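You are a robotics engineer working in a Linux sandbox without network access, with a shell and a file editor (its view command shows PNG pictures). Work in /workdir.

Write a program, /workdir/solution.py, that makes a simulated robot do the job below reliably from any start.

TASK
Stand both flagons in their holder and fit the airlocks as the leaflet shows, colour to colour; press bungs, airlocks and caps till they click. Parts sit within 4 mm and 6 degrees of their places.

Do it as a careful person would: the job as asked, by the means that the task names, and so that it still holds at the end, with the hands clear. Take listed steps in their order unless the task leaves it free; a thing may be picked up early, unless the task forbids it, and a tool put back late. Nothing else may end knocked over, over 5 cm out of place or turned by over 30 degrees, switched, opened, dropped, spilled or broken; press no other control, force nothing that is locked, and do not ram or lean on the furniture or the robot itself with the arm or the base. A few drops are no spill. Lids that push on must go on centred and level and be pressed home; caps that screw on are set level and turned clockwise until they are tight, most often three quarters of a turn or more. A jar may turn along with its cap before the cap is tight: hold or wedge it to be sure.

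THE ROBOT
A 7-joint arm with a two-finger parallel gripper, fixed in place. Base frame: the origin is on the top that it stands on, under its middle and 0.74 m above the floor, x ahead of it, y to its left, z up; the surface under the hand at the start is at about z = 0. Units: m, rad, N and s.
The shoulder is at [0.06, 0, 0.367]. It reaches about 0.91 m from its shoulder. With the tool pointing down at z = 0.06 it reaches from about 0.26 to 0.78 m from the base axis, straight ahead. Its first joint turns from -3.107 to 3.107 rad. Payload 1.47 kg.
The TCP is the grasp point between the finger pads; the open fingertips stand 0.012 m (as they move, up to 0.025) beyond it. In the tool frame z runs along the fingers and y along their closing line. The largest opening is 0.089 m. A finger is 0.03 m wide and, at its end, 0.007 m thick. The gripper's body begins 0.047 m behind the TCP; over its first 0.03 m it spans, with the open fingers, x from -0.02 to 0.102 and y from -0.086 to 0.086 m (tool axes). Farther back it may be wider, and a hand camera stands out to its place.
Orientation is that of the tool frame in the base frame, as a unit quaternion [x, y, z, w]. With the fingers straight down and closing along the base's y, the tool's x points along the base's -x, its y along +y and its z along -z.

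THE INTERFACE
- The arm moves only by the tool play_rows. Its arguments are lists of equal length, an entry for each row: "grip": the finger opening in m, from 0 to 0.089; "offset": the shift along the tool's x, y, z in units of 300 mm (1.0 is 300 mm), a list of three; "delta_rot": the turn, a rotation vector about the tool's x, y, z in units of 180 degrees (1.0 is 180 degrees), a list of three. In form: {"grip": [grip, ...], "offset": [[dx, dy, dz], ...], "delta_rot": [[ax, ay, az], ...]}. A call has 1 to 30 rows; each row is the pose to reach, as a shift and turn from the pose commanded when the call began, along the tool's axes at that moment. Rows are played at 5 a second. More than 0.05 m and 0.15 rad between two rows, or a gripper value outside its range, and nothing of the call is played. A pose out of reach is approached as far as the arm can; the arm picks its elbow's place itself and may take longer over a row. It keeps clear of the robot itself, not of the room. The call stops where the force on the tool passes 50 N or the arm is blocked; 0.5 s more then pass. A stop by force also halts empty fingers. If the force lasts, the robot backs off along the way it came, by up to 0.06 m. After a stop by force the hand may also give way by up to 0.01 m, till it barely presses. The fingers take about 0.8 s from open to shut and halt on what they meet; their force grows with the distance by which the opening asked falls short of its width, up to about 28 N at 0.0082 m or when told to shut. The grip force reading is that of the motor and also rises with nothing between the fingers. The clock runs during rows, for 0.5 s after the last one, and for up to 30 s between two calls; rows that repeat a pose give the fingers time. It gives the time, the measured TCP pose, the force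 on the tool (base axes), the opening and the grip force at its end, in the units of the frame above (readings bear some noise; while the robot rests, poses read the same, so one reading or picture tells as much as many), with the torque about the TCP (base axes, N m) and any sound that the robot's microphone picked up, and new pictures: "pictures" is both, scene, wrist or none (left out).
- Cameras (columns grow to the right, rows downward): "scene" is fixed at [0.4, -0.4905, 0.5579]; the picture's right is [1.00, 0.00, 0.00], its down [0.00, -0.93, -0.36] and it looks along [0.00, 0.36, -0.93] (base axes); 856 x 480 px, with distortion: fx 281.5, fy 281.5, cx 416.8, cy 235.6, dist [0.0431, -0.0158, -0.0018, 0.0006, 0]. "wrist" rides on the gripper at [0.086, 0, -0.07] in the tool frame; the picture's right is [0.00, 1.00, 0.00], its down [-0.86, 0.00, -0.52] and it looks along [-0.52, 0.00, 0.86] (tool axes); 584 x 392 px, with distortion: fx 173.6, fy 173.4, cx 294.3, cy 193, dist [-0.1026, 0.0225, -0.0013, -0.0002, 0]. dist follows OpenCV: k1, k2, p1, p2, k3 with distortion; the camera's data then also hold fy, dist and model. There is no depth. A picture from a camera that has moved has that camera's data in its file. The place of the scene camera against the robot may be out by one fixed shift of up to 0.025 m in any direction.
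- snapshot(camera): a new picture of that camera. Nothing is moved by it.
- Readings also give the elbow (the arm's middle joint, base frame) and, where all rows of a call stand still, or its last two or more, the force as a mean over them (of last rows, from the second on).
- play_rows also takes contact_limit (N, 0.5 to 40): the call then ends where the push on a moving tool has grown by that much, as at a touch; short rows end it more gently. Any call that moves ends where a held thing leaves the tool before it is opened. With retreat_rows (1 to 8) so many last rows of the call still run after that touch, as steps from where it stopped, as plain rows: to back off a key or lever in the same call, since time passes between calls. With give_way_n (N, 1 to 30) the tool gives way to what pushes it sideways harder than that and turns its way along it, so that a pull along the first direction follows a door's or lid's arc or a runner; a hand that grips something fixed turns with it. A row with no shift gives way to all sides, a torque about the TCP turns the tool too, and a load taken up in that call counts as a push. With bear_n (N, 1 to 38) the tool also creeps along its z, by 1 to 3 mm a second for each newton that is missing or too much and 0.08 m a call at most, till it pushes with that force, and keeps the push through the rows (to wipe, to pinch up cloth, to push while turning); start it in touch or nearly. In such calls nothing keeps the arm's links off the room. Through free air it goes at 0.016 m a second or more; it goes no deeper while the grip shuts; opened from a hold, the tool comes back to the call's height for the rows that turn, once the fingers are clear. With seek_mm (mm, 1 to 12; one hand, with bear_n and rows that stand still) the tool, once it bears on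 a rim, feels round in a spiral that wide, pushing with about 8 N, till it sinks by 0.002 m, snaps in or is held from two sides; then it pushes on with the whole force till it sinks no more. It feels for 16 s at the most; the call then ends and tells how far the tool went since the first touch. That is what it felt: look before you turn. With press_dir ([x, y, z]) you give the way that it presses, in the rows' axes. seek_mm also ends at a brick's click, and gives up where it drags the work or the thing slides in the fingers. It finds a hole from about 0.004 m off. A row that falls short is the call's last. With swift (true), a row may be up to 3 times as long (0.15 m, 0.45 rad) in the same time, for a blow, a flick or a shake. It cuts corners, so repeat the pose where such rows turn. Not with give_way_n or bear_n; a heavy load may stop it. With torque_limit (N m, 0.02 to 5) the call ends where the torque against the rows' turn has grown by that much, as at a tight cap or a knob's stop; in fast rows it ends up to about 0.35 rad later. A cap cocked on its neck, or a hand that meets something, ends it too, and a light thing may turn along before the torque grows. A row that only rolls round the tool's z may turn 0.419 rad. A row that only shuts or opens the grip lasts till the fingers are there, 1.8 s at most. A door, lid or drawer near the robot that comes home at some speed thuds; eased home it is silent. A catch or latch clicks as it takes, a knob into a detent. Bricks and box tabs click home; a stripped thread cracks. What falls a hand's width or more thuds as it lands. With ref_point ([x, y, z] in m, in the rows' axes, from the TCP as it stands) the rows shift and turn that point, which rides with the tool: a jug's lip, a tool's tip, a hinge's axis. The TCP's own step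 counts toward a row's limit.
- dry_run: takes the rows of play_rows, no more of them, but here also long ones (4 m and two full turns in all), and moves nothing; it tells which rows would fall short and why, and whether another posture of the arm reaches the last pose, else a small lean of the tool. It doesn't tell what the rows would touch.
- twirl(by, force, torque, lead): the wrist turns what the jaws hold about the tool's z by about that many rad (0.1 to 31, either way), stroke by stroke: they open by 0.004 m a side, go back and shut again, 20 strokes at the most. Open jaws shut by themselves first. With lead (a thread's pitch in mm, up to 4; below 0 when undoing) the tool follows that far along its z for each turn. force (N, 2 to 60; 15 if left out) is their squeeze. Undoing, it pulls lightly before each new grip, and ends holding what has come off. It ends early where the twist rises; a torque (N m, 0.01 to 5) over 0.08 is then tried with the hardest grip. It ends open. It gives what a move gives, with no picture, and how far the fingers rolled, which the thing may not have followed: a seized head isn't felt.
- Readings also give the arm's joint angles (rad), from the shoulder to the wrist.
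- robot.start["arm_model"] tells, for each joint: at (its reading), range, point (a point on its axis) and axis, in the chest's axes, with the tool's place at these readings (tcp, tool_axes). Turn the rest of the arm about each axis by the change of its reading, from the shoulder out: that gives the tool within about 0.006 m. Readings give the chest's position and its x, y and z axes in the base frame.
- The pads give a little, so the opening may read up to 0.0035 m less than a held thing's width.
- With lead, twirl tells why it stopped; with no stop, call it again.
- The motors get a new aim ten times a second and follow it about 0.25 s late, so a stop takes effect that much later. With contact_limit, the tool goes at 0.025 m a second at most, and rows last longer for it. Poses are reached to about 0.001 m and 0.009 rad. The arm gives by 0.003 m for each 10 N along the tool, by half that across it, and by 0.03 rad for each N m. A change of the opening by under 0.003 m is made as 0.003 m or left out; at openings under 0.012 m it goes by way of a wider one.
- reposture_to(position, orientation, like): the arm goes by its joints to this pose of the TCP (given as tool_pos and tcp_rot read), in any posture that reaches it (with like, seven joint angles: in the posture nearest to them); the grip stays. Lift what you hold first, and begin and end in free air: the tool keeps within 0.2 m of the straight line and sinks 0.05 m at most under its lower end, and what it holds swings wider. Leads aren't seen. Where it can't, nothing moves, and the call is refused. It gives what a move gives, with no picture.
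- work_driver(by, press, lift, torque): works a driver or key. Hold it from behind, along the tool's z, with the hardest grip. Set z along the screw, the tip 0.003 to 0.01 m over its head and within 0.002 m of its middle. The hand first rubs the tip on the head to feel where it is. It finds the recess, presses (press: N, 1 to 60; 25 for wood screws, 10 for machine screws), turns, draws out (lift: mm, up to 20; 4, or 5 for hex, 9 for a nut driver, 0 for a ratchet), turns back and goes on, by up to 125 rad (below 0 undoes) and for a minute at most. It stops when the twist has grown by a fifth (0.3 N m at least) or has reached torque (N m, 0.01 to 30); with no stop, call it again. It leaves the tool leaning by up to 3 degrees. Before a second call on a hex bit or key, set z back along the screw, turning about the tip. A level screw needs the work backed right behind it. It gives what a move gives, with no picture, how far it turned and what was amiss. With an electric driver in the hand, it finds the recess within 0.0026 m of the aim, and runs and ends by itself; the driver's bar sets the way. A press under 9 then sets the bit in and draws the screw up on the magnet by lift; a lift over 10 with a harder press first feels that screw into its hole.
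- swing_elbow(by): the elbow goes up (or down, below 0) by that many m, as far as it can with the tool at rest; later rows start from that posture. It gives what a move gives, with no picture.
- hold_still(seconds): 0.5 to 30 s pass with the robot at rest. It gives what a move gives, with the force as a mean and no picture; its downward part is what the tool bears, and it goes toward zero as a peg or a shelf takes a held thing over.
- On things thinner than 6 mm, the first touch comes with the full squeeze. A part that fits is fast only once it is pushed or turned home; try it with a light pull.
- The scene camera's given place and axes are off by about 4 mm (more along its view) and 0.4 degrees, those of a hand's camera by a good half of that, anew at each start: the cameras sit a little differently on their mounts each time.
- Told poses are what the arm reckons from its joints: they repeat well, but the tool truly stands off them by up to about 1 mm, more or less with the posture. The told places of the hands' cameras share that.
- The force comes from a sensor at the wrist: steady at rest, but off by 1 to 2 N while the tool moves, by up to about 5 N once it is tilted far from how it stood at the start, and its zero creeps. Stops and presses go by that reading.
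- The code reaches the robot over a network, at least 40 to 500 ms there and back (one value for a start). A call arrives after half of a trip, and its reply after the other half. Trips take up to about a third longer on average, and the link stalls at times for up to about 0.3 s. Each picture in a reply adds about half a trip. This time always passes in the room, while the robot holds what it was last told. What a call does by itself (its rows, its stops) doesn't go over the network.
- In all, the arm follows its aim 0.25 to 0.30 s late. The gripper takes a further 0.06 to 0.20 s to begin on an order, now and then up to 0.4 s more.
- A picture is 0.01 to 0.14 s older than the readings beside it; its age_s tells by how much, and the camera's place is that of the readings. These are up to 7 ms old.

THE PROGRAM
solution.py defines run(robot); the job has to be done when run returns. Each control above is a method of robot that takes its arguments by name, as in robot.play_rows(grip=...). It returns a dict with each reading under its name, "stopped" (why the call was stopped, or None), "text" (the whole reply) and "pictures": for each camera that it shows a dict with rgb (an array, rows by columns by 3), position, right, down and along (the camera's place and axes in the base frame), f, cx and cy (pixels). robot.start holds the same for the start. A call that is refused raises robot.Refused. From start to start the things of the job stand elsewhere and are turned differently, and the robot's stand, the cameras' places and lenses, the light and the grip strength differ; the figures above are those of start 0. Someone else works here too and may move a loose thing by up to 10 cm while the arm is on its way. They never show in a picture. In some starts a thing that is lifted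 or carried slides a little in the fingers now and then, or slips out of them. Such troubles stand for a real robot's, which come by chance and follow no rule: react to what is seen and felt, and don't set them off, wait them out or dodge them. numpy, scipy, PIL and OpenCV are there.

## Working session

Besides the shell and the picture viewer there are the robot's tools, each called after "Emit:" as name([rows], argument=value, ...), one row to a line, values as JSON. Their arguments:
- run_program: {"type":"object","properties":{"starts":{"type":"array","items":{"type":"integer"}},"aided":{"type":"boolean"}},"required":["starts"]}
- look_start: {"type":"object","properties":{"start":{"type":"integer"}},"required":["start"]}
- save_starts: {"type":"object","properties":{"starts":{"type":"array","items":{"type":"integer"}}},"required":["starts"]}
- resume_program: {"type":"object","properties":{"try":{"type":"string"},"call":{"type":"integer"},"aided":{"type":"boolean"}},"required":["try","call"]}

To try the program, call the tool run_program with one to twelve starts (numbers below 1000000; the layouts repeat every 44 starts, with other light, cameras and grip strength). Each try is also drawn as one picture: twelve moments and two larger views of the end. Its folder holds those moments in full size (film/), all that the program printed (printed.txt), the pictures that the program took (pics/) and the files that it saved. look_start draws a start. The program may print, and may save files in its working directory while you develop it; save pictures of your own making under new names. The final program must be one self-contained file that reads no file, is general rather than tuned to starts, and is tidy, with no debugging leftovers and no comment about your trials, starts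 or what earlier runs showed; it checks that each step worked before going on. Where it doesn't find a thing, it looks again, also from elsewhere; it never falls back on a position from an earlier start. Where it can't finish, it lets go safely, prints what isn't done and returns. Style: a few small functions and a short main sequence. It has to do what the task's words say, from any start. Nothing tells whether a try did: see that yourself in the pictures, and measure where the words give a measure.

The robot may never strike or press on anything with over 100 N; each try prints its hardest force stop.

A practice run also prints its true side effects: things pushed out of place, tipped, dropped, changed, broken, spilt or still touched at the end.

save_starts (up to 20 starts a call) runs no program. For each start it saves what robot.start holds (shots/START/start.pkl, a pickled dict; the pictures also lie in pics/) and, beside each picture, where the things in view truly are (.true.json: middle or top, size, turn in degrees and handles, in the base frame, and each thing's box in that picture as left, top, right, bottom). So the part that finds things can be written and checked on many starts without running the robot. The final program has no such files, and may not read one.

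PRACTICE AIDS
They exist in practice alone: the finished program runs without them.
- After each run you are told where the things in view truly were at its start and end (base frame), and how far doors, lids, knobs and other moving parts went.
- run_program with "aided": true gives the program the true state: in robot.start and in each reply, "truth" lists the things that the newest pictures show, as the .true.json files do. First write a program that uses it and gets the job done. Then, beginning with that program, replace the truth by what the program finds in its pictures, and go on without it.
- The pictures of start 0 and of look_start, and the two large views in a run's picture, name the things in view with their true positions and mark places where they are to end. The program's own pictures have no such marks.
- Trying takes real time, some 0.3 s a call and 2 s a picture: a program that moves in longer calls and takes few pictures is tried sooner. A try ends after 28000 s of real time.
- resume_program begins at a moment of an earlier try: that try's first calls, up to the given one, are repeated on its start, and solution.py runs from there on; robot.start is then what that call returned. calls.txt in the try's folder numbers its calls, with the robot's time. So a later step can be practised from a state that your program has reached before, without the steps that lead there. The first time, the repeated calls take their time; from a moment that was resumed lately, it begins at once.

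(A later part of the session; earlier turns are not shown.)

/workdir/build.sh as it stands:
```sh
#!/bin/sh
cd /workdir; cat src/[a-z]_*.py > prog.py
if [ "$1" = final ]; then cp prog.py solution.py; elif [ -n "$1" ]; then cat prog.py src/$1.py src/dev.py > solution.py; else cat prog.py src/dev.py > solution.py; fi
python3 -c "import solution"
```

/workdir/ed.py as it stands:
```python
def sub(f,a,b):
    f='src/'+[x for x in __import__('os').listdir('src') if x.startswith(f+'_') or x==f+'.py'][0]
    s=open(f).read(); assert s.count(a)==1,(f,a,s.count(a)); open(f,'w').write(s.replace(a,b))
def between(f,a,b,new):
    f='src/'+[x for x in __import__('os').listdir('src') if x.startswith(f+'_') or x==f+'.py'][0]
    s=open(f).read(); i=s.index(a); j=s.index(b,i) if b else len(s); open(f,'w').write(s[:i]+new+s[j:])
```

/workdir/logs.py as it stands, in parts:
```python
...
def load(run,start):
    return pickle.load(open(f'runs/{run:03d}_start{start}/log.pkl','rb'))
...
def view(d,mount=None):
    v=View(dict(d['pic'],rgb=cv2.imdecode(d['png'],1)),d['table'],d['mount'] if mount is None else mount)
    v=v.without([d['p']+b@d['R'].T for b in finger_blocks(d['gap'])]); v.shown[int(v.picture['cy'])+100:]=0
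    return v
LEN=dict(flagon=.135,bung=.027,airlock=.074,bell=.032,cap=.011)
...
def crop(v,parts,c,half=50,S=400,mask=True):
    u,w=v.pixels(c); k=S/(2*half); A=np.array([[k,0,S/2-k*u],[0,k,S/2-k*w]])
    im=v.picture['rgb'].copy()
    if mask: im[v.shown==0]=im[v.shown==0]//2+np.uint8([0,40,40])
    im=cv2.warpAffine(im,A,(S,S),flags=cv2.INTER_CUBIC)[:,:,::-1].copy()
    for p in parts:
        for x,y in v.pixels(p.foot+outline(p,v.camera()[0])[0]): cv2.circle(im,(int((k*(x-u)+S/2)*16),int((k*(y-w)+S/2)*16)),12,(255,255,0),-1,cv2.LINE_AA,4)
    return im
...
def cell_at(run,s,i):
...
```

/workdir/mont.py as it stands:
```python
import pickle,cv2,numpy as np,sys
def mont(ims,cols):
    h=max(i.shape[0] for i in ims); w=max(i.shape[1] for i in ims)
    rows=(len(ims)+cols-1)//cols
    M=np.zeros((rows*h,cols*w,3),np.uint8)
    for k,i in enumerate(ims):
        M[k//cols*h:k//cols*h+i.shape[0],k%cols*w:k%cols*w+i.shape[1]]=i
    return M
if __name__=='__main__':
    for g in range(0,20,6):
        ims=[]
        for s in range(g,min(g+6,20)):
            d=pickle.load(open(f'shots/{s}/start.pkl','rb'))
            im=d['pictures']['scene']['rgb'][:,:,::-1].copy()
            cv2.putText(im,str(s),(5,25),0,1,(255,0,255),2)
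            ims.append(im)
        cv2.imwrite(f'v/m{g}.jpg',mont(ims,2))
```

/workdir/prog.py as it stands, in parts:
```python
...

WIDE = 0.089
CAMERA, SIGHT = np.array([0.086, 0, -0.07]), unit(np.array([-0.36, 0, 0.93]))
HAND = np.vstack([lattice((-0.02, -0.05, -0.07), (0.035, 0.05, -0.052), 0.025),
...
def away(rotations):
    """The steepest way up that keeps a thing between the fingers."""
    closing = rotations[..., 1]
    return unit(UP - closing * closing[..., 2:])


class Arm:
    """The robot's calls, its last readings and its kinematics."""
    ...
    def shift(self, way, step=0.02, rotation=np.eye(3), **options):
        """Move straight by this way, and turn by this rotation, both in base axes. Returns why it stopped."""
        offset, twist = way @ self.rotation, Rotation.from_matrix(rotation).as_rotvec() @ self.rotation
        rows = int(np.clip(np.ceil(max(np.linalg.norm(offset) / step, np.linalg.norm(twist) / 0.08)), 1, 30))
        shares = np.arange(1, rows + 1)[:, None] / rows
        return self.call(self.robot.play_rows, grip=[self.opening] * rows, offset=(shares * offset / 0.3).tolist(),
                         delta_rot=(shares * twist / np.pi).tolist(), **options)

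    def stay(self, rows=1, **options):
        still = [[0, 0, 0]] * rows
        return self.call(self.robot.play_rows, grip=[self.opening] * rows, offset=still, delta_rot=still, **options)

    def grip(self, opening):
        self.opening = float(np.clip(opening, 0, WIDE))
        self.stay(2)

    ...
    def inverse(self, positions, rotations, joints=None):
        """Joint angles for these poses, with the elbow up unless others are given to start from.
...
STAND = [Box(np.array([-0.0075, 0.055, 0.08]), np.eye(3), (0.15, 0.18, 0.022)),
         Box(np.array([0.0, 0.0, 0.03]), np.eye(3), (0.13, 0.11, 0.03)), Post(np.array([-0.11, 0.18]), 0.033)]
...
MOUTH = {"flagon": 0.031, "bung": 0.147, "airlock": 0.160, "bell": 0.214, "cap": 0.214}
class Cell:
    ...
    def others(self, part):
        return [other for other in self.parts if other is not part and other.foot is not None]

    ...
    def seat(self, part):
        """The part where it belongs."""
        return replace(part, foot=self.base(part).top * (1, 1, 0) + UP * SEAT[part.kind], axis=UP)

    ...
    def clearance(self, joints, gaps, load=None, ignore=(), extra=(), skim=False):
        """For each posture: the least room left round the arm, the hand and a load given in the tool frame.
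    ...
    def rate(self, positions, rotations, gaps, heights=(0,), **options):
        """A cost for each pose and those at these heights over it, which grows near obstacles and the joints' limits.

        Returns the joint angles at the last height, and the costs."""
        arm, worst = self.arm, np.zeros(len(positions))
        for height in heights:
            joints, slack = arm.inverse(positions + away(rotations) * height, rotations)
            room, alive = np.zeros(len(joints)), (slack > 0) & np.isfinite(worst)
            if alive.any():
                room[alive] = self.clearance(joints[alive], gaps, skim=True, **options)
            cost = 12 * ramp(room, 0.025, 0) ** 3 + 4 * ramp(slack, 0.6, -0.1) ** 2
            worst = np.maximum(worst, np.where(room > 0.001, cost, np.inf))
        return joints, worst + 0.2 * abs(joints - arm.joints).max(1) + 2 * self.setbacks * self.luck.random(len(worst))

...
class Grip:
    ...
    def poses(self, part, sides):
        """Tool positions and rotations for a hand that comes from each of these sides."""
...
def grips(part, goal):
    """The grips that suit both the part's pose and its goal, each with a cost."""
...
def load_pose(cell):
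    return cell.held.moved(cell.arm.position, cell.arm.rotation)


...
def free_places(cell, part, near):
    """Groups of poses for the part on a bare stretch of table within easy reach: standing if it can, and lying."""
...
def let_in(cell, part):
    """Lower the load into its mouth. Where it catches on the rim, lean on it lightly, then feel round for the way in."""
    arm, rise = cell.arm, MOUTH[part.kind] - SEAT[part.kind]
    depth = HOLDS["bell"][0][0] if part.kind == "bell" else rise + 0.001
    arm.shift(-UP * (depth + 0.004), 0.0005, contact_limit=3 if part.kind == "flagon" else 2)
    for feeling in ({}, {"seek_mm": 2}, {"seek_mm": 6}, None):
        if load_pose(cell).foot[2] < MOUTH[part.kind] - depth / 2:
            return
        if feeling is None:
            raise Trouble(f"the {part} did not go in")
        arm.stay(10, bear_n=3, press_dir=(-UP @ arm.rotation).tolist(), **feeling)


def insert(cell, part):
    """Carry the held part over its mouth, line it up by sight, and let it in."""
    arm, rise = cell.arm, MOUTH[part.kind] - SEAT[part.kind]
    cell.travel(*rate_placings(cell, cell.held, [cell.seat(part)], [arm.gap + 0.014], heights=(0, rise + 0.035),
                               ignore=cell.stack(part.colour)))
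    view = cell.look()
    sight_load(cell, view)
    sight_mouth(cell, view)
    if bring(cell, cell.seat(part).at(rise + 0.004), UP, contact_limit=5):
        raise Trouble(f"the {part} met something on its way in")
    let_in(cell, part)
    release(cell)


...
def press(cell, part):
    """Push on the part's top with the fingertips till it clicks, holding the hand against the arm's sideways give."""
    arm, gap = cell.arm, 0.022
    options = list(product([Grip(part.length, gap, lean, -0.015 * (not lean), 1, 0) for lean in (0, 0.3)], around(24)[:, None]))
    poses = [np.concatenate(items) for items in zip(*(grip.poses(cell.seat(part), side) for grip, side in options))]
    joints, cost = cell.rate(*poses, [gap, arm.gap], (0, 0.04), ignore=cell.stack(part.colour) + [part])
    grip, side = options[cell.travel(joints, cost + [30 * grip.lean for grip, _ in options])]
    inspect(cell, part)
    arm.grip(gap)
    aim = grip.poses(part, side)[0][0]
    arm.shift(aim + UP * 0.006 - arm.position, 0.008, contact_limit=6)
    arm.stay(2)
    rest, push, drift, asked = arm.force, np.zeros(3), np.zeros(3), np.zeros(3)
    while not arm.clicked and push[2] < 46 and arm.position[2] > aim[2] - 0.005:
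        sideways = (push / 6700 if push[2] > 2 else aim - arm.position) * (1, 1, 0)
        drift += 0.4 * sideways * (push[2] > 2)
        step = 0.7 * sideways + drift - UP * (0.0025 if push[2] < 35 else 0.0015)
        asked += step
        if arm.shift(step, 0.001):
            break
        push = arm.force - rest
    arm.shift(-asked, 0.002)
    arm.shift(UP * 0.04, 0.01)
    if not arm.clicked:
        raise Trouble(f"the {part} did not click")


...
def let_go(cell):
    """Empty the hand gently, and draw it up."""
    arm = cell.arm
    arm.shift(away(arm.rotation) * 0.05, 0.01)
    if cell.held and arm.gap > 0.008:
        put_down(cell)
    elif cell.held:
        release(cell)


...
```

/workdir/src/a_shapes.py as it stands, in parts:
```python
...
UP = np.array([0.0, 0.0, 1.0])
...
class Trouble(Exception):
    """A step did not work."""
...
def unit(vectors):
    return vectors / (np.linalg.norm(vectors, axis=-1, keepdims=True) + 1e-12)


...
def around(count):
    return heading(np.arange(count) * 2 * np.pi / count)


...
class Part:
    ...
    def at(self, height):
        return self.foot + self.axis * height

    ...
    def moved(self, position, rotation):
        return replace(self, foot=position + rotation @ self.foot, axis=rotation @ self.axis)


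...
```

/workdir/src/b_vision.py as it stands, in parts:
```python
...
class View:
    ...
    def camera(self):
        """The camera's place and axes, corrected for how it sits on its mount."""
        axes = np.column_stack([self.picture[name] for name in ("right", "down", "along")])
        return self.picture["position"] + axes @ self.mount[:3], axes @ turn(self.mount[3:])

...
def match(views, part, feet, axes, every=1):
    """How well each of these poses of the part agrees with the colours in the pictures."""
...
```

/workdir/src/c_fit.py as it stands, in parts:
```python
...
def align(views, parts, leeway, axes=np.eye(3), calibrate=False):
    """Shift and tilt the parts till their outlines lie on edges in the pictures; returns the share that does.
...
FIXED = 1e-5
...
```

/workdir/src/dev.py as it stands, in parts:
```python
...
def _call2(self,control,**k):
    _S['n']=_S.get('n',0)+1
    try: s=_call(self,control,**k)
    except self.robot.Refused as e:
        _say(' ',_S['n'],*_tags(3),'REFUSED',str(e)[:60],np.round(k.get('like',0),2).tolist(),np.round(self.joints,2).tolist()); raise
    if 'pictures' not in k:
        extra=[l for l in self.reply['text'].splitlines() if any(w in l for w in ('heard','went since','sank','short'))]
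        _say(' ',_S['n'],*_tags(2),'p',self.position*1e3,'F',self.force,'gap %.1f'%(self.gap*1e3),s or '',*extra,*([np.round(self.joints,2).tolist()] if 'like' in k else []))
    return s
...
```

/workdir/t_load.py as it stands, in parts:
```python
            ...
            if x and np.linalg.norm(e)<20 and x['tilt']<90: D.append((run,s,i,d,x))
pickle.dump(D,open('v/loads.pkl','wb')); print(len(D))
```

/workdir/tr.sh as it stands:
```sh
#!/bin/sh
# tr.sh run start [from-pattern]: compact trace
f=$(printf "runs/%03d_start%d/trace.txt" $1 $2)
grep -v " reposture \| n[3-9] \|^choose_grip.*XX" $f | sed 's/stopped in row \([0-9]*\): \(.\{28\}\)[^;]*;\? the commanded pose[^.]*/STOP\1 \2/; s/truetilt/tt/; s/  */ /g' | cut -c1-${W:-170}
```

```bash
cd /workdir && W=130 ./tr.sh 27 2 | awk '/choose_grip red cap/{n++} n>=2' | grep -B9 -A5 "pick red cap" | cut -c1-120; cat > t6.py <<'E'
from logs import *
D=pickle.load(open('v/loads.pkl','rb')); ims=[]
for run,s,i,d,x in D:
    p=Part(**d['held']).moved(d['p'],d['R']); v=view(d); y=d['R'][:,1]; away_=unit(np.cross(y,UP)); away_*=np.sign(away_@(p.foot-v.camera()[0])); F=np.column_stack([away_,y,UP])
    e=(x['centre']-p.at(LEN[p.kind]/2))@F*1e3
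    if np.linalg.norm(e)>3.4 or x['tilt']>3:
        print(run,s,i,p,e.round(1),x['tilt'],'tool z',(d['R'][:,2]@F).round(2),'gap %.1f'%(d['gap']*1e3))
        if len(ims)<8: ims.append(crop(v,[p],p.heart,90,400,mask=False)); cv2.putText(ims[-1],f'{run} {s} {i}',(5,20),0,.6,(255,0,255),2)
        if (run,s,i)==(28,29,34): ims[-1]=crop(v,[p],p.heart,90,400,mask=False)
cv2.imwrite('v/a.jpg',mont(ims,4))
E
timeout 250 python3 t6.py
```

```text
refine red cap n1 2.4 foot [ 57. -304.8 0. ] tilt 0.0 err [-0. 0.2 -0.5] tt 0
refine red cap n1 2.4 foot [ 57. -304.8 0. ] tilt 0.0 err [-0. 0.2 -0.5] tt 0
 325 shift close_in p [ 57.3 -304.9 61.1] F [-0.6 -0.3 0.1] gap 62.8 
LOOK 61 close_in pick
refine red cap n1 2.2 foot [ 57. -305. 0.] tilt 0.0 err [ 0. 0. -0.5] tt 0
refine red cap n1 2.3 foot [ 57. -305. 0.] tilt 0.0 err [ 0. 0. -0.5] tt 0
 327 shift close_in p [ 57.4 -305.3 25.8] F [-0.4 -0.2 -0.1] gap 62.8 
 328 stay grip p [ 57.5 -305.1 25.7] F [-0.3 -0.4 -0.2] gap 40.4 
 329 shift pick p [ 57.6 -305. 75.4] F [-0.6 -0.1 -0.3] gap 40.4 
pick red cap ok
LOOK 62 insert fit
sight_load [ 208.4 -399. 254.2] [ 0.1 0.2 57.3] err [ 0.5 0. -1.3] tt 1
align red airlock 0.50 [ 208. -398.4 140. ]
sight_mouth [ 208. -398.4 140. ] err [-0. 0.6 0. ] tt 0
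 334 shift bring p [ 207.9 -398. 238.9] F [-0.7 -0.4 -0.1] gap 40.0 
25 0 62 yellow cap [0.7 0.4 0.6] 5 tool z [ 0.87  0.   -0.5 ] gap 40.8
25 0 67 red cap [0.1 0.2 4.7] 1 tool z [-0. -0. -1.] gap 40.4
27 2 62 red cap [0.1 0.5 6.2] 1 tool z [-0.  0. -1.] gap 40.0
27 22 66 red cap [0.1 0.5 4.3] 0 tool z [ 0.  0. -1.] gap 40.3
27 23 28 red flagon [-5.6 -1.1  1.7] 5 tool z [-0.26 -0.   -0.97] gap 38.7
27 23 80 red cap [ 1.1  1.  -3.2] 0 tool z [ 0.26  0.   -0.97] gap 39.6
28 29 34 red airlock [ 6.9 -0.2 -1.2] 5 tool z [ 0.87  0.   -0.5 ] gap 34.0
28 42 53 red bell [ 3.8 -0.  -0.1] 0 tool z [ 0.71  0.   -0.71] gap 21.3
```

View /workdir/v/a.jpg

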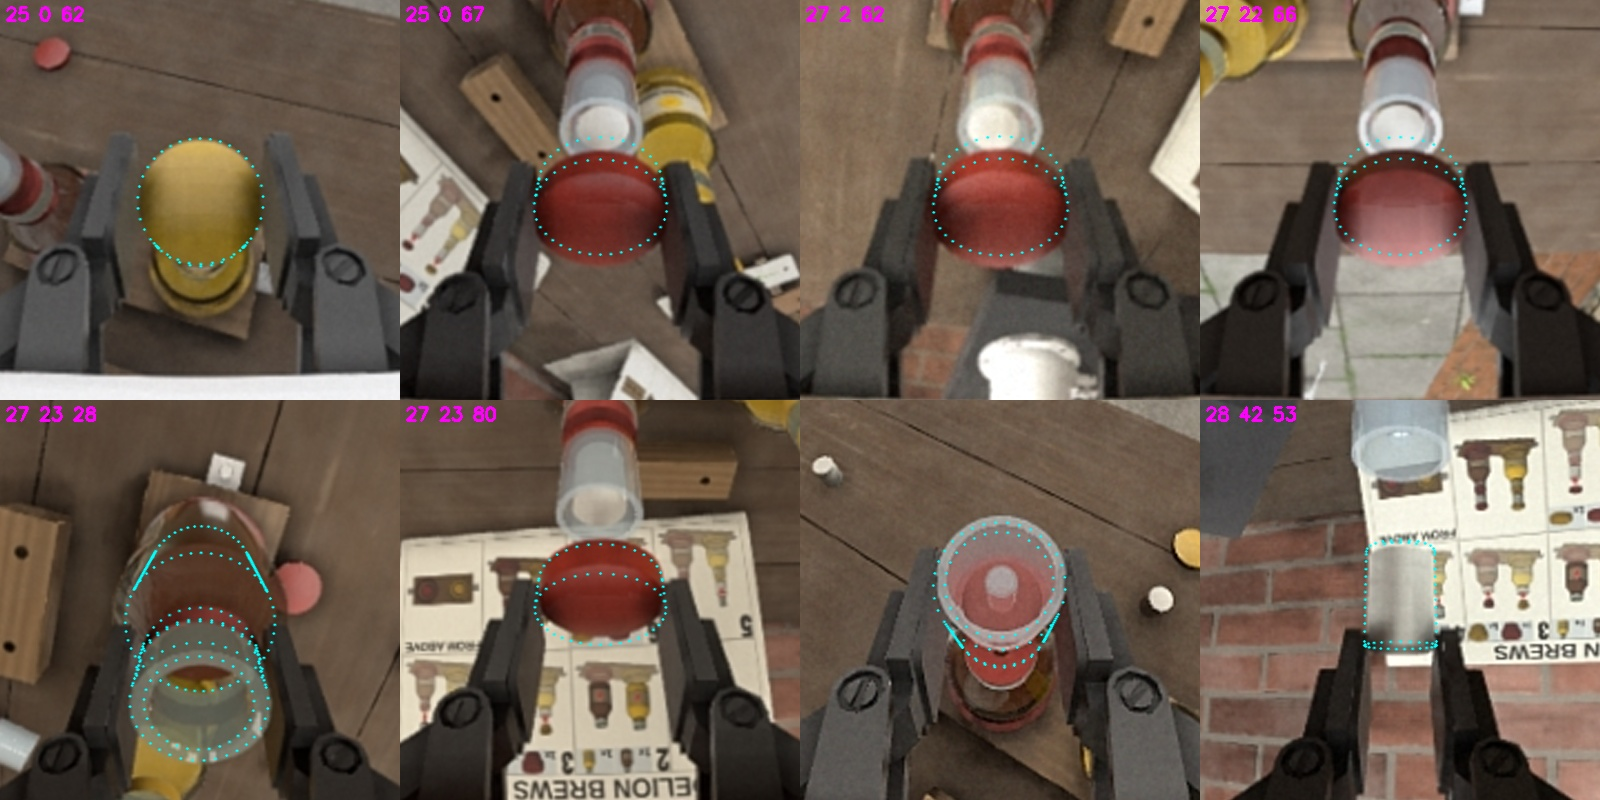

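```bash
cd /workdir && cat > t6.py <<'E'
from logs import *
import sys
D=pickle.load(open('v/loads.pkl','rb')); rng=np.random.default_rng(int(sys.argv[1])); out=[]
for run,s,i,d,x in D[int(sys.argv[1])::2]:
    v=view(d); p0=Part(**d['held']).moved(d['p'],d['R']); y=d['R'][:,1]; away_=unit(np.cross(y,UP)); away_*=np.sign(away_@(p0.foot-v.camera()[0]))
    F=np.column_stack([away_,y,UP]); 
    for slid in (0,1):
        a=rng.uniform(0,2*np.pi); p=replace(p0,foot=p0.foot+slid*F@[np.cos(a),0,np.sin(a)]*rng.uniform(.004,.008))
        rows=[]
        def go(start,lee):
            q=replace(p,foot=p.foot+F@[start[0],0,start[1]]*1e-3); sh=align([v],[q],lee,F)
            rows.append(np.r_[(q.at(LEN[p.kind]/2)-x['centre'])@F*1e3,np.degrees(np.arccos(min(q.axis[2],1)))-x['tilt'],sh,(q.heart-p.heart)@F*1e3])
        go((0,0),(FIXED,)*6)
        for z in (0,-5,5): go((0,z),(FIXED,FIXED,.005,FIXED,FIXED,FIXED))
        for h in (0,-5,5): go((h,0),(.005,FIXED,FIXED,FIXED,FIXED,FIXED))
        for st in ((0,0),(5,0),(-5,0),(0,5),(0,-5)): go(st,(.005,FIXED,.005,.05,FIXED,FIXED))
        out.append((run,s,i,p.kind,slid,np.array(rows)))
pickle.dump(out,open(f'v/sl{sys.argv[1]}.pkl','wb'))
E
(timeout 570 python3 t6.py 0 & timeout 570 python3 t6.py 1; wait); ls v/sl*
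```

```text
v/sl0.pkl
v/sl1.pkl
```

```bash
cd /workdir && cat > t7.py <<'E'
import pickle,numpy as np
O=pickle.load(open('v/sl0.pkl','rb'))+pickle.load(open('v/sl1.pkl','rb'))
def cur(r): 
    k=1+np.argmax(r[1:4,4]+[.08,0,0]); return r[k] if r[k,4]>.25 else r[0]
def fam(m):
    def f(r):
        k=1+np.argmax(r[1:7,4]+[.08,0,0,-m,-m,-m]); return r[k] if r[k,4]>.2 else r[0]
    return f
def both(t):
    def f(r):
        k=7+np.argmax(r[7:,4]-.005*np.linalg.norm(r[7:,5:8],axis=1)); return r[k] if r[k,4]>.2 and np.linalg.norm(r[k,5:8])>t else r[0]
    return f
def mix(m):
    def f(r):
        a=cur(r); k=7+np.argmax(r[7:,4]); return r[k] if r[k,4]>max(a[4]*m,.22) and abs(r[k,5])>2.5 else a
    return f
for kind in ('flagon','bung','airlock','bell','cap'):
    print(kind)
    for n,f in (('cur',cur),('fam0',fam(0)),('both3',both(3)),('both4',both(4)),('mix1.2',mix(1.2)),('mix1.5',mix(1.5))):
        o=[]
        for slid in (0,1):
            e=np.array([f(x[5]) for x in O if x[3]==kind and x[4]==slid]); o.append('h %s z %s t %.1f'%(np.percentile(abs(e[:,0]),[50,90,100]).round(1),np.percentile(abs(e[:,2]),[50,100]).round(1),abs(e[:,3]).max()))
        print('  %-7s'%n,' | '.join(o))
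E
python3 t7.py
```

```text
flagon
  cur     h [1.1 1.9 5.6] z [0.6 2.2] t 4.9 | h [4.  6.3 9.7] z [3.  6.9] t 4.9
  fam0    h [1.1 1.9 5.6] z [0.6 2.2] t 4.9 | h [3.2 5.9 7.4] z [3.  7.3] t 4.9
  both3   h [1.1 3.8 8.5] z [0.7 8.1] t 5.5 | h [0.9 5.3 9.1] z [ 1.6 10.9] t 5.8
  both4   h [1.2 3.8 8.5] z [0.6 8.1] t 5.5 | h [1.3 5.7 9.1] z [ 1.5 10.9] t 5.8
  mix1.2  h [1.2 3.8 8.5] z [1.1 8.1] t 5.5 | h [0.9 5.9 9.1] z [ 1.8 10.9] t 5.8
  mix1.5  h [1.1 3.1 8.5] z [0.7 8.1] t 5.5 | h [0.9 5.9 9.1] z [ 1.8 10.9] t 5.8
bung
  cur     h [0.8 1.6 2.1] z [0.6 1.6] t 0.9 | h [4.  6.5 9.3] z [2.8 9.2] t 0.9
  fam0    h [1.2 2.  3.5] z [0.5 1.5] t 0.9 | h [ 4.9  7.1 11.1] z [3.  9.2] t 0.9
  both3   h [3.9 5.1 5.9] z [2.1 4.4] t 1.7 | h [3.7 7.  8.5] z [2.  8.4] t 1.7
  both4   h [3.7 5.  5.9] z [1.7 4.4] t 1.5 | h [3.6 7.  9.3] z [2.  8.4] t 1.7
  mix1.2  h [3.9 5.4 6.3] z [1.9 4.4] t 1.7 | h [4.1 7.  9.3] z [2.3 9.2] t 1.5
  mix1.5  h [1.4 4.3 5.9] z [0.9 3.7] t 1.7 | h [4.  6.8 9.3] z [2.4 9.2] t 1.5
airlock
  cur     h [1.  1.8 6.9] z [1.1 3.8] t 4.9 | h [3.1 6.  9.5] z [2.6 9.2] t 4.9
  fam0    h [0.9 1.8 6.9] z [1. 5.] t 4.9 | h [2.3 4.5 7. ] z [2.3 8.7] t 4.9
  both3   h [1.  2.5 5. ] z [1.  2.5] t 6.2 | h [1.3 3.5 4.9] z [1.  8.2] t 5.5
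  both4   h [1.  2.1 5. ] z [0.9 2.5] t 6.2 | h [1.4 3.7 4.9] z [1.  8.2] t 5.5
  mix1.2  h [1.  2.1 5. ] z [1.1 3.8] t 6.2 | h [1.4 3.9 4.9] z [1.2 8.7] t 5.5
  mix1.5  h [1.  2.1 5. ] z [1.1 3.8] t 6.2 | h [2.2 4.7 7. ] z [1.4 8.7] t 5.5
bell
  cur     h [0.6 1.8 3.8] z [1.7 3.1] t 1.9 | h [3.6 6.5 7.7] z [3.1 8.6] t 1.9
  fam0    h [0.7 2.  2.7] z [1.2 3.1] t 1.9 | h [1.7 5.  6.9] z [2.7 7.7] t 1.9
  both3   h [0.7 2.3 3.2] z [0.4 4. ] t 1.9 | h [1.  3.3 6.1] z [1.5 7.2] t 1.8
  both4   h [0.7 2.1 2.7] z [0.4 4. ] t 1.9 | h [1.  3.7 6.4] z [2.1 7.2] t 1.8
  mix1.2  h [0.6 2.1 2.7] z [1.7 3.1] t 1.9 | h [1.1 3.8 6.1] z [2.2 7.2] t 1.8
  mix1.5  h [0.6 2.1 2.7] z [1.8 3.1] t 1.9 | h [1.7 4.6 6.1] z [2.2 7.2] t 1.8
cap
  cur     h [0.5 0.8 1.5] z [0.4 2.1] t 4.8 | h [4.5 6.6 7. ] z [4.2 9.7] t 4.8
  fam0    h [0.6 1.5 4.6] z [0.3 4.7] t 4.8 | h [2.5 5.5 7. ] z [2.4 9.7] t 4.8
  both3   h [1.5 3.5 6.7] z [1.1 4.8] t 4.8 | h [1.8 4.6 5.7] z [1.3 4.5] t 4.7
  both4   h [0.6 3.2 6.7] z [0.5 6.2] t 4.8 | h [1.8 4.8 6.9] z [1.2 4.5] t 4.7
  mix1.2  h [0.8 3.6 6.7] z [0.8 4.8] t 4.8 | h [1.9 4.8 5.7] z [1.6 6.7] t 4.8
  mix1.5  h [0.6 3.2 6.7] z [0.4 4.5] t 4.8 | h [2.2 5.1 6.9] z [1.8 6.7] t 4.8
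```

```bash
cd /workdir && cat > t_press.py <<'E'
"radial force and radial displacement through each press"
import glob,re,sys,numpy as np
for f in sorted(glob.glob(sys.argv[1])):
    cur=[]; n=0
    for l in open(f):
        m=re.match(r'\s+\d+ (shift|stay) press p \[(.*?)\] F \[(.*?)\] gap (\S+)',l)
        if m: cur.append(np.r_[np.array(m[2].split(),float),np.array(m[3].split(),float),float(m[4])])
        if l.startswith(('press ','!! press')) and cur:
            a=np.array(cur[1:-2]); cur=[]; r=a[0,:2]/np.linalg.norm(a[0,:2]); F=a[:,3:6]-a[0,3:6]; k=F[:,2]>2; n+=1
            if len(sys.argv)>2 and n%int(sys.argv[2]): continue
            p0=a[np.argmax(k)-1,:2]
            print(f[6:16],l.split()[2][:3],'r%.0f'%np.linalg.norm(a[0,:2]),*['%.0f:%+.1f/%+.1f'%(z,fr,dr) for z,fr,dr in zip(F[k,2],F[k,:2]@r,(a[k,:2]-p0)@r)])
E
python3 t_press.py 'runs/028_start*/trace.txt' 3; grep -n "" runs/028_start20/calls.txt | sed -n 192,194p | cut -c1-300
```

```text
28_start15 air r574 5:-1.2/+0.5 8:-1.2/+0.3 12:-3.0/+0.9 15:-3.2/+0.7 19:-4.2/+0.9 21:-3.9/+0.1
28_start15 cap r463 5:+1.1/-0.3 11:-1.2/+0.2 14:-1.9/+0.5 17:-4.0/+0.4
28_start17 air r576 3:+0.1/-0.0 6:-0.5/+0.0 11:-2.7/+0.5 14:-3.1/+0.5 19:-4.9/+0.9 21:-3.3/+0.4 25:-6.0/-0.5 28:-6.7/-1.5
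28_start17 cap r467 2:+0.1/+0.4 6:-1.6/+0.8 11:-2.4/+1.3 15:-3.1/+1.1 18:-3.7/+1.6 23:-4.7/+1.4 26:-5.3/+0.3
28_start20 the r563 5:-0.6/+0.5 8:-1.5/+0.8 12:-2.4/+1.0 16:-4.1/+1.3 20:-4.4/+1.1 22:-3.8/+0.9 25:-5.3/-0.9 5:-1.0/-0.1
28_start20 cap r563 5:-1.7/+0.5 8:-1.9/+0.2 13:-2.8/+0.7 15:-4.2/-0.1
28_start28 air r484 6:-1.5/+0.6 9:-2.6/+0.7 14:-3.2/+0.8 17:-4.8/+0.9 20:-3.5/+0.5 24:-4.3/+0.3 27:-6.3/-1.2
28_start28 cap r365 6:-2.3/+0.8 10:-2.8/+1.1 14:-3.2/+1.2 19:-4.3/+1.4 22:-5.2/+0.6
28_start29 air r537 4:-0.4/+0.7 9:-1.8/+0.9 12:-3.4/+1.7 16:-3.7/+1.3 20:-4.1/+1.3 24:-4.8/+1.3 26:-6.4/-0.9
28_start29 cap r648 6:-0.3/+0.4 9:-1.3/+0.7 12:-1.9/+0.9 15:-3.4/+1.2 17:-3.9/+0.8
28_start3/ air r436 4:+0.0/-0.6 10:-2.0/+0.0 13:-2.7/+0.4 17:-3.5/+0.5 22:-4.6/+0.4 24:-4.0/-0.2
28_start3/ cap r314 7:-2.3/+1.0 10:-2.6/+1.1 14:-3.1/+1.1 18:-4.0/+1.5
28_start30 air r546 6:-1.6/+0.4 9:-2.5/+0.6 13:-2.7/+0.7 17:-3.7/+0.9 20:-3.9/+0.5 24:-3.7/+0.3 28:-5.0/-0.8 31:-3.8/-1.2 33:-3.6/-1.8
28_start30 cap r428 6:-0.6/+0.5 10:-2.2/+0.6 13:-2.7/+1.0 18:-3.5/+1.9 20:-4.4/+1.0
28_start41 air r543 3:+0.8/-0.2 8:-1.0/+0.2 11:-2.5/+0.8 16:-3.8/+1.2 19:-3.8/+0.9 22:-4.4/+1.0 26:-4.3/+0.8 29:-2.9/-0.2 31:-2.7/-0.7
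28_start41 cap r426 6:+0.2/+0.6 10:-1.2/+0.9 14:-3.0/+1.6 19:-3.7/+2.2 21:-4.0/+1.5
28_start42 air r436 2:-0.2/+0.7 7:-1.9/+1.2 12:-3.1/+1.5 16:-3.5/+1.5 19:-3.8/+1.5 24:-4.7/+1.4 26:-4.7/+0.7
28_start42 cap r316 2:-0.2/+0.8 7:-1.5/+1.6 13:-3.1/+2.1 17:-3.7/+2.0 20:-4.0/+2.2 24:-5.0/+1.1
192:192 376.1 s play_rows
193:193 377.4 s play_rows
194:194 378.7 s play_rows
```

```bash
cd /workdir && cat > src/exp3.py <<'E'
def run(robot):
    arm=Arm(robot); arm.opening=0.022
    def tilt(): return Rotation.from_matrix(arm.rotation@R0.T).as_rotvec()
    for k in (0,0.2,0.4,0.6):
        arm.stay(3); F0=arm.force; T0=np.array(arm.reply['torque']); p0=arm.position; R0=arm.rotation
        r=unit(p0*(1,1,0)); t=np.cross(UP,r); asked=np.zeros(3); o=[]
        for i in range(9):
            step=-UP*.0025-r*.0025*k*((arm.force-F0)[2]>1.5 or i>=2); asked+=step; arm.shift(step,.001); F=arm.force-F0
            if F[2]>2: o.append('%.0f:%+.1f/%+.1f/%+.0f/%+.2f'%(F[2],F@r,(arm.position-p0)@r*1e3,tilt()@t*1e3,(np.array(arm.reply['torque'])-T0)@t))
            if F[2]>19: break
        arm.stay(10); F=arm.force-F0; o.append('wait %.0f:%+.1f/%+.1f'%(F[2],F@r,(arm.position-p0)@r*1e3))
        print(k,*o,'snap'*arm.clicked); arm.shift(-asked,.002)
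    print('closing . radial',arm.rotation[:,1]@r)
E
./build.sh exp3; grep -n " press " runs/028_start20/trace.txt | head -3 | cut -c1-80; sed -n 185,188p runs/028_start20/calls.txt
```

```text
198:  112 shift press p [ 208.6 -521.3  190.4] F [-0.1  0.2 -0.3] gap 22.0 
199:  113 stay press p [ 208.6 -521.2  190.8] F [-0.2  0.1 -0.2] gap 22.0 
200:  114 shift press p [ 208.5 -521.4  188.6] F [ 0.   0.  -0.1] gap 22.0 
185 366.5 s play_rows
186 368.5 s play_rows
187 369.6 s play_rows
188 370.9 s play_rows
```

Emit:
resume_program(try="runs/028_start20", call=187, aided=true)

```text
start 20: the program ran to its end; ended at 436 s after 41 calls; force stops 0; side effects: none; picture: runs/029_start20/film.png
truly, at the start (base frame, m): flower brew flagon middle [0.08, -0.302, 0.068], turned 92.0 degrees; airlock bell middle [0.156, -0.62, 0.016], turned -169.0 degrees; root brew flagon middle [0.048, -0.624, 0.068], turned -24.0 degrees; airlock bell middle [0.391, -0.441, 0.016], turned -26.0 degrees; yellow bung middle [0.274, -0.701, 0.014], turned 92.0 degrees; yellow airlock middle [0.287, -0.562, 0.017], turned 63.0 degrees; yellow airlock cap middle [0.424, -0.711, 0.006], turned 116.0 degrees; red bung middle [0.283, -0.167, 0.014], turned 166.0 degrees; red airlock middle [0.326, -0.254, 0.017], turned -29.0 degrees; red airlock cap middle [0.019, -0.44, 0.006], turned 2.0 degrees; airlock block middle [0.083, -0.46, 0.017], turned 90.0 degrees
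truly, at the end (base frame, m): flower brew flagon middle [0.208, -0.523, 0.08], turned 152.0 degrees; airlock bell middle [0.156, -0.62, 0.016], turned -169.0 degrees; root brew flagon middle [0.208, -0.399, 0.08], turned -39.0 degrees; airlock bell middle [0.391, -0.441, 0.016], turned -26.0 degrees; yellow bung middle [0.208, -0.523, 0.147], turned 63.0 degrees; yellow airlock middle [0.208, -0.523, 0.178], turned -15.0 degrees; yellow airlock cap middle [0.424, -0.711, 0.006], turned 116.0 degrees; red bung middle [0.208, -0.399, 0.147], turned 92.0 degrees; red airlock middle [0.326, -0.254, 0.017], turned -29.0 degrees; red airlock cap middle [0.019, -0.44, 0.006], turned 2.0 degrees; airlock block middle [0.083, -0.46, 0.017], turned 90.0 degrees; airlock leaflet middle [-0.126, -0.51, 0.133], turned 92.0 degrees; leaf blotter middle [0.163, -0.842, 0.016], turned 180.0 degrees; short slatted rest middle [0.163, -0.885, 0.007], turned 90.0 degrees
0 5:-0.1/+0.2/-4/+0.01 8:-0.9/+0.6/-4/+0.10 13:-3.6/+1.7/-2/+0.20 16:-4.0/+1.9/-4/+0.28 20:-5.0/+2.2/-4/+0.35 wait 20:-5.0/+2.1 
0.2 5:-0.1/+0.6/-2/+0.06 8:-0.9/+0.9/-4/+0.10 12:-1.4/+0.9/-6/+0.18 15:-1.7/+0.8/-8/+0.20 20:-3.2/+0.9/-8/+0.31 wait 20:-3.6/+1.0 
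0.4 5:+0.1/-0.1/-4/-0.02 7:+0.4/-0.2/-8/+0.01 11:-0.1/-0.4/-8/+0.01 14:+0.5/-0.6/-12/+0.05 18:-0.3/-0.6/-16/+0.05 22:-3.9/-2.0/-11/+0.25 wait 22:-4.2/-2.2 
0.6 2:-0.5/-0.4/+0/+0.02 5:+0.0/-0.7/-2/+0.03 9:-0.2/-1.1/-6/+0.07 11:+1.2/-1.7/-13/-0.03 17:-2.8/-3.6/-8/+0.12 19:-2.1/-3.7/-13/+0.14 wait 19:-2.1/-3.6 
closing . radial -0.9926797358410525
```

```bash
cd /workdir && python3 - <<'E'
from ed import *
between('g','    rest, push, drift, asked','    arm.shift(-asked','''    rest, push, asked = arm.force[2], 0, np.zeros(3)
    while not arm.clicked and push < 46 and arm.position[2] > aim[2] - 0.005:
        down = UP + 0.3 * unit(aim * (1, 1, 0)) * (push > 2)
        step = 0.7 * (aim - arm.position) * (1, 1, 0) - down * (0.0025 if push < 35 else 0.0015)
        asked += step
        if arm.shift(step, 0.001):
            break
        push = arm.force[2] - rest
''')
sub('g',"holding the hand against the arm's sideways give","holding the hand against the arm's outward give")
between('g','    for feeling in','def insert','''    for feeling in () if part.kind == "bell" else ({}, {"seek_mm": 2}, {"seek_mm": 6}):
        if load_pose(cell).foot[2] > MOUTH[part.kind] - depth / 2:
            arm.stay(10, bear_n=3, press_dir=(-UP @ arm.rotation).tolist(), **feeling)
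    if not arm.gap > 0.008 or load_pose(cell).foot[2] > MOUTH[part.kind] - depth / 2 - 0.002 * (part.kind == "bell"):
        raise Trouble(f"the {part} did not go in")


''')
sub('g','    if not arm.gap > 0.008 or load_pose(cell).foot[2] > MOUTH[part.kind] - depth / 2 - 0.002 * (part.kind == "bell"):','    if load_pose(cell).foot[2] > MOUTH[part.kind] - depth / 2:')
sub('g','''        if load_pose(cell).foot[2] > MOUTH[part.kind] - depth / 2:
            arm.stay(10, bear_n=3, press_dir=(-UP @ arm.rotation).tolist(), **feeling)
    if load_pose(cell).foot[2] > MOUTH[part.kind] - depth / 2:''','''        if load_pose(cell).foot[2] > inside and arm.gap > EMPTY:
            arm.stay(10, bear_n=3, press_dir=(-UP @ arm.rotation).tolist(), **feeling)
    if load_pose(cell).foot[2] > inside:''')
sub('g','''    arm.shift(-UP * (depth + 0.004)''','''    inside = MOUTH[part.kind] - depth * (0.75 if part.kind == "bell" else 0.5)
    arm.shift(-UP * (depth + 0.004)''')
sub('d','WIDE = 0.089\n','WIDE, EMPTY = 0.089, 0.008\n')
sub('z','arm.gap > 0.008','arm.gap > EMPTY')
sub('e','2 * self.setbacks * self.luck','0.8 * self.setbacks * self.luck')
E
./build.sh
cat > t_why.py <<'E'
from logs import *
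import time,sys
def why(cell,p,grip,side):
    P,R=grip.poses(p,side[None]); o=[]
    for h in (0,.03,.09):
        q,sl=cell.arm.inverse(P+away(R)*h,R)
        if sl[0]<=0: return f'IK h{h} {sl[0]:.2f}'
        allt={**{f'stand{i}':b for i,b in enumerate(STAND)},**cell.furniture,**{'ring'+k:v for k,v in cell.rings.items()},**{str(x):x for x in cell.others(p)}}
        g=[grip.width,grip.width+grip.play]
        base=cell.clearance(q,g,ignore=list(allt.values())+[p],skim=True)[0]
        if base<.002: o.append(f'table/col {base*1e3:.0f}')
        for n,t in allt.items():
            r=cell.clearance(q,g,ignore=[x for x in allt.values() if x is not t]+[p],skim=True)[0]
            if r<min(.002,base): o.append(f'{n} {r*1e3:.0f}')
        if o: break
    return ', '.join(o) or 'ok'
if __name__=='__main__':
    run,s,i,k=map(int,sys.argv[1:5]); cell,L=cell_at(run,s,i); p=cell.parts[k]; print(p,p.foot,p.axis,cell.centre)
    for G in [[cell.seat(p)]]+free_places(cell,p,p.heart):
        print('goal',G[0].foot,G[0].axis)
        for b,g in grips(p,G[0]):
            if (g.play<.02) and g.flip==1: print('    %.0f low %.0f %s'%(np.degrees(g.lean),g.low*1e3,g.manner[-4:]),why(cell,p,g,UP if p.lies else around(8)[0]))
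E
timeout 200 python3 t_why.py 28 21 -1 5; python3 - <<'E'
from logs import *
L=load(28,21); p=Part(**L[-1]['parts'][5])
cv2.imwrite('v/a.jpg',mont([crop(view(L[i]),[p],p.heart,80,500,mask=False) for i in (-1,-2,-3)],3))
E
```

```text
red airlock [ 0.036 -0.391  0.016] [-0.004  1.     0.008] [ 0.108 -0.36   0.   ]
goal [ 0.108 -0.298  0.14 ] [0. 0. 1.]
    60 low 40  top IK h0 -0.11
    45 low 40  top IK h0 -0.07
    75 low 40  top IK h0 -0.14
    90 low 40  top IK h0 -0.12
    60 low 54  top IK h0 -0.10
    45 low 54  top IK h0 -0.06
    75 low 54  top IK h0 -0.13
    90 low 54  top IK h0 -0.12
goal [ 0.251 -0.32   0.017] [1. 0. 0.]
    0 low 37 ends block -3
    90 low 40  top IK h0 -0.12
    75 low 40  top IK h0 -0.14
    75 low 2 foot board -8, block -14, ringred -2
    60 low 40  top IK h0 -0.11
    60 low 2 foot board -8, block -15, ringred 2
    45 low 40  top IK h0 -0.07
    45 low 2 foot table/col -4, board -8, block -18
    90 low 54  top IK h0 -0.12
    75 low 54  top IK h0 -0.13
    75 low 2 foot board -8, block -14, ringred -2
    60 low 54  top IK h0 -0.10
    60 low 2 foot board -8, block -15, ringred 2
    45 low 54  top IK h0 -0.06
    45 low 2 foot table/col -4, board -8, block -18
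    90 low -4  top IK h0 -0.12
    90 low 25  top IK h0 -0.12
    75 low 25  top IK h0 -0.15
    75 low 2 foot board -8, block -14, ringred -2
    60 low 25  top IK h0 -0.12
    60 low 2 foot board -8, block -15, ringred 2
    45 low 25  top IK h0 -0.08
    45 low 2 foot table/col -4, board -8, block -18
```

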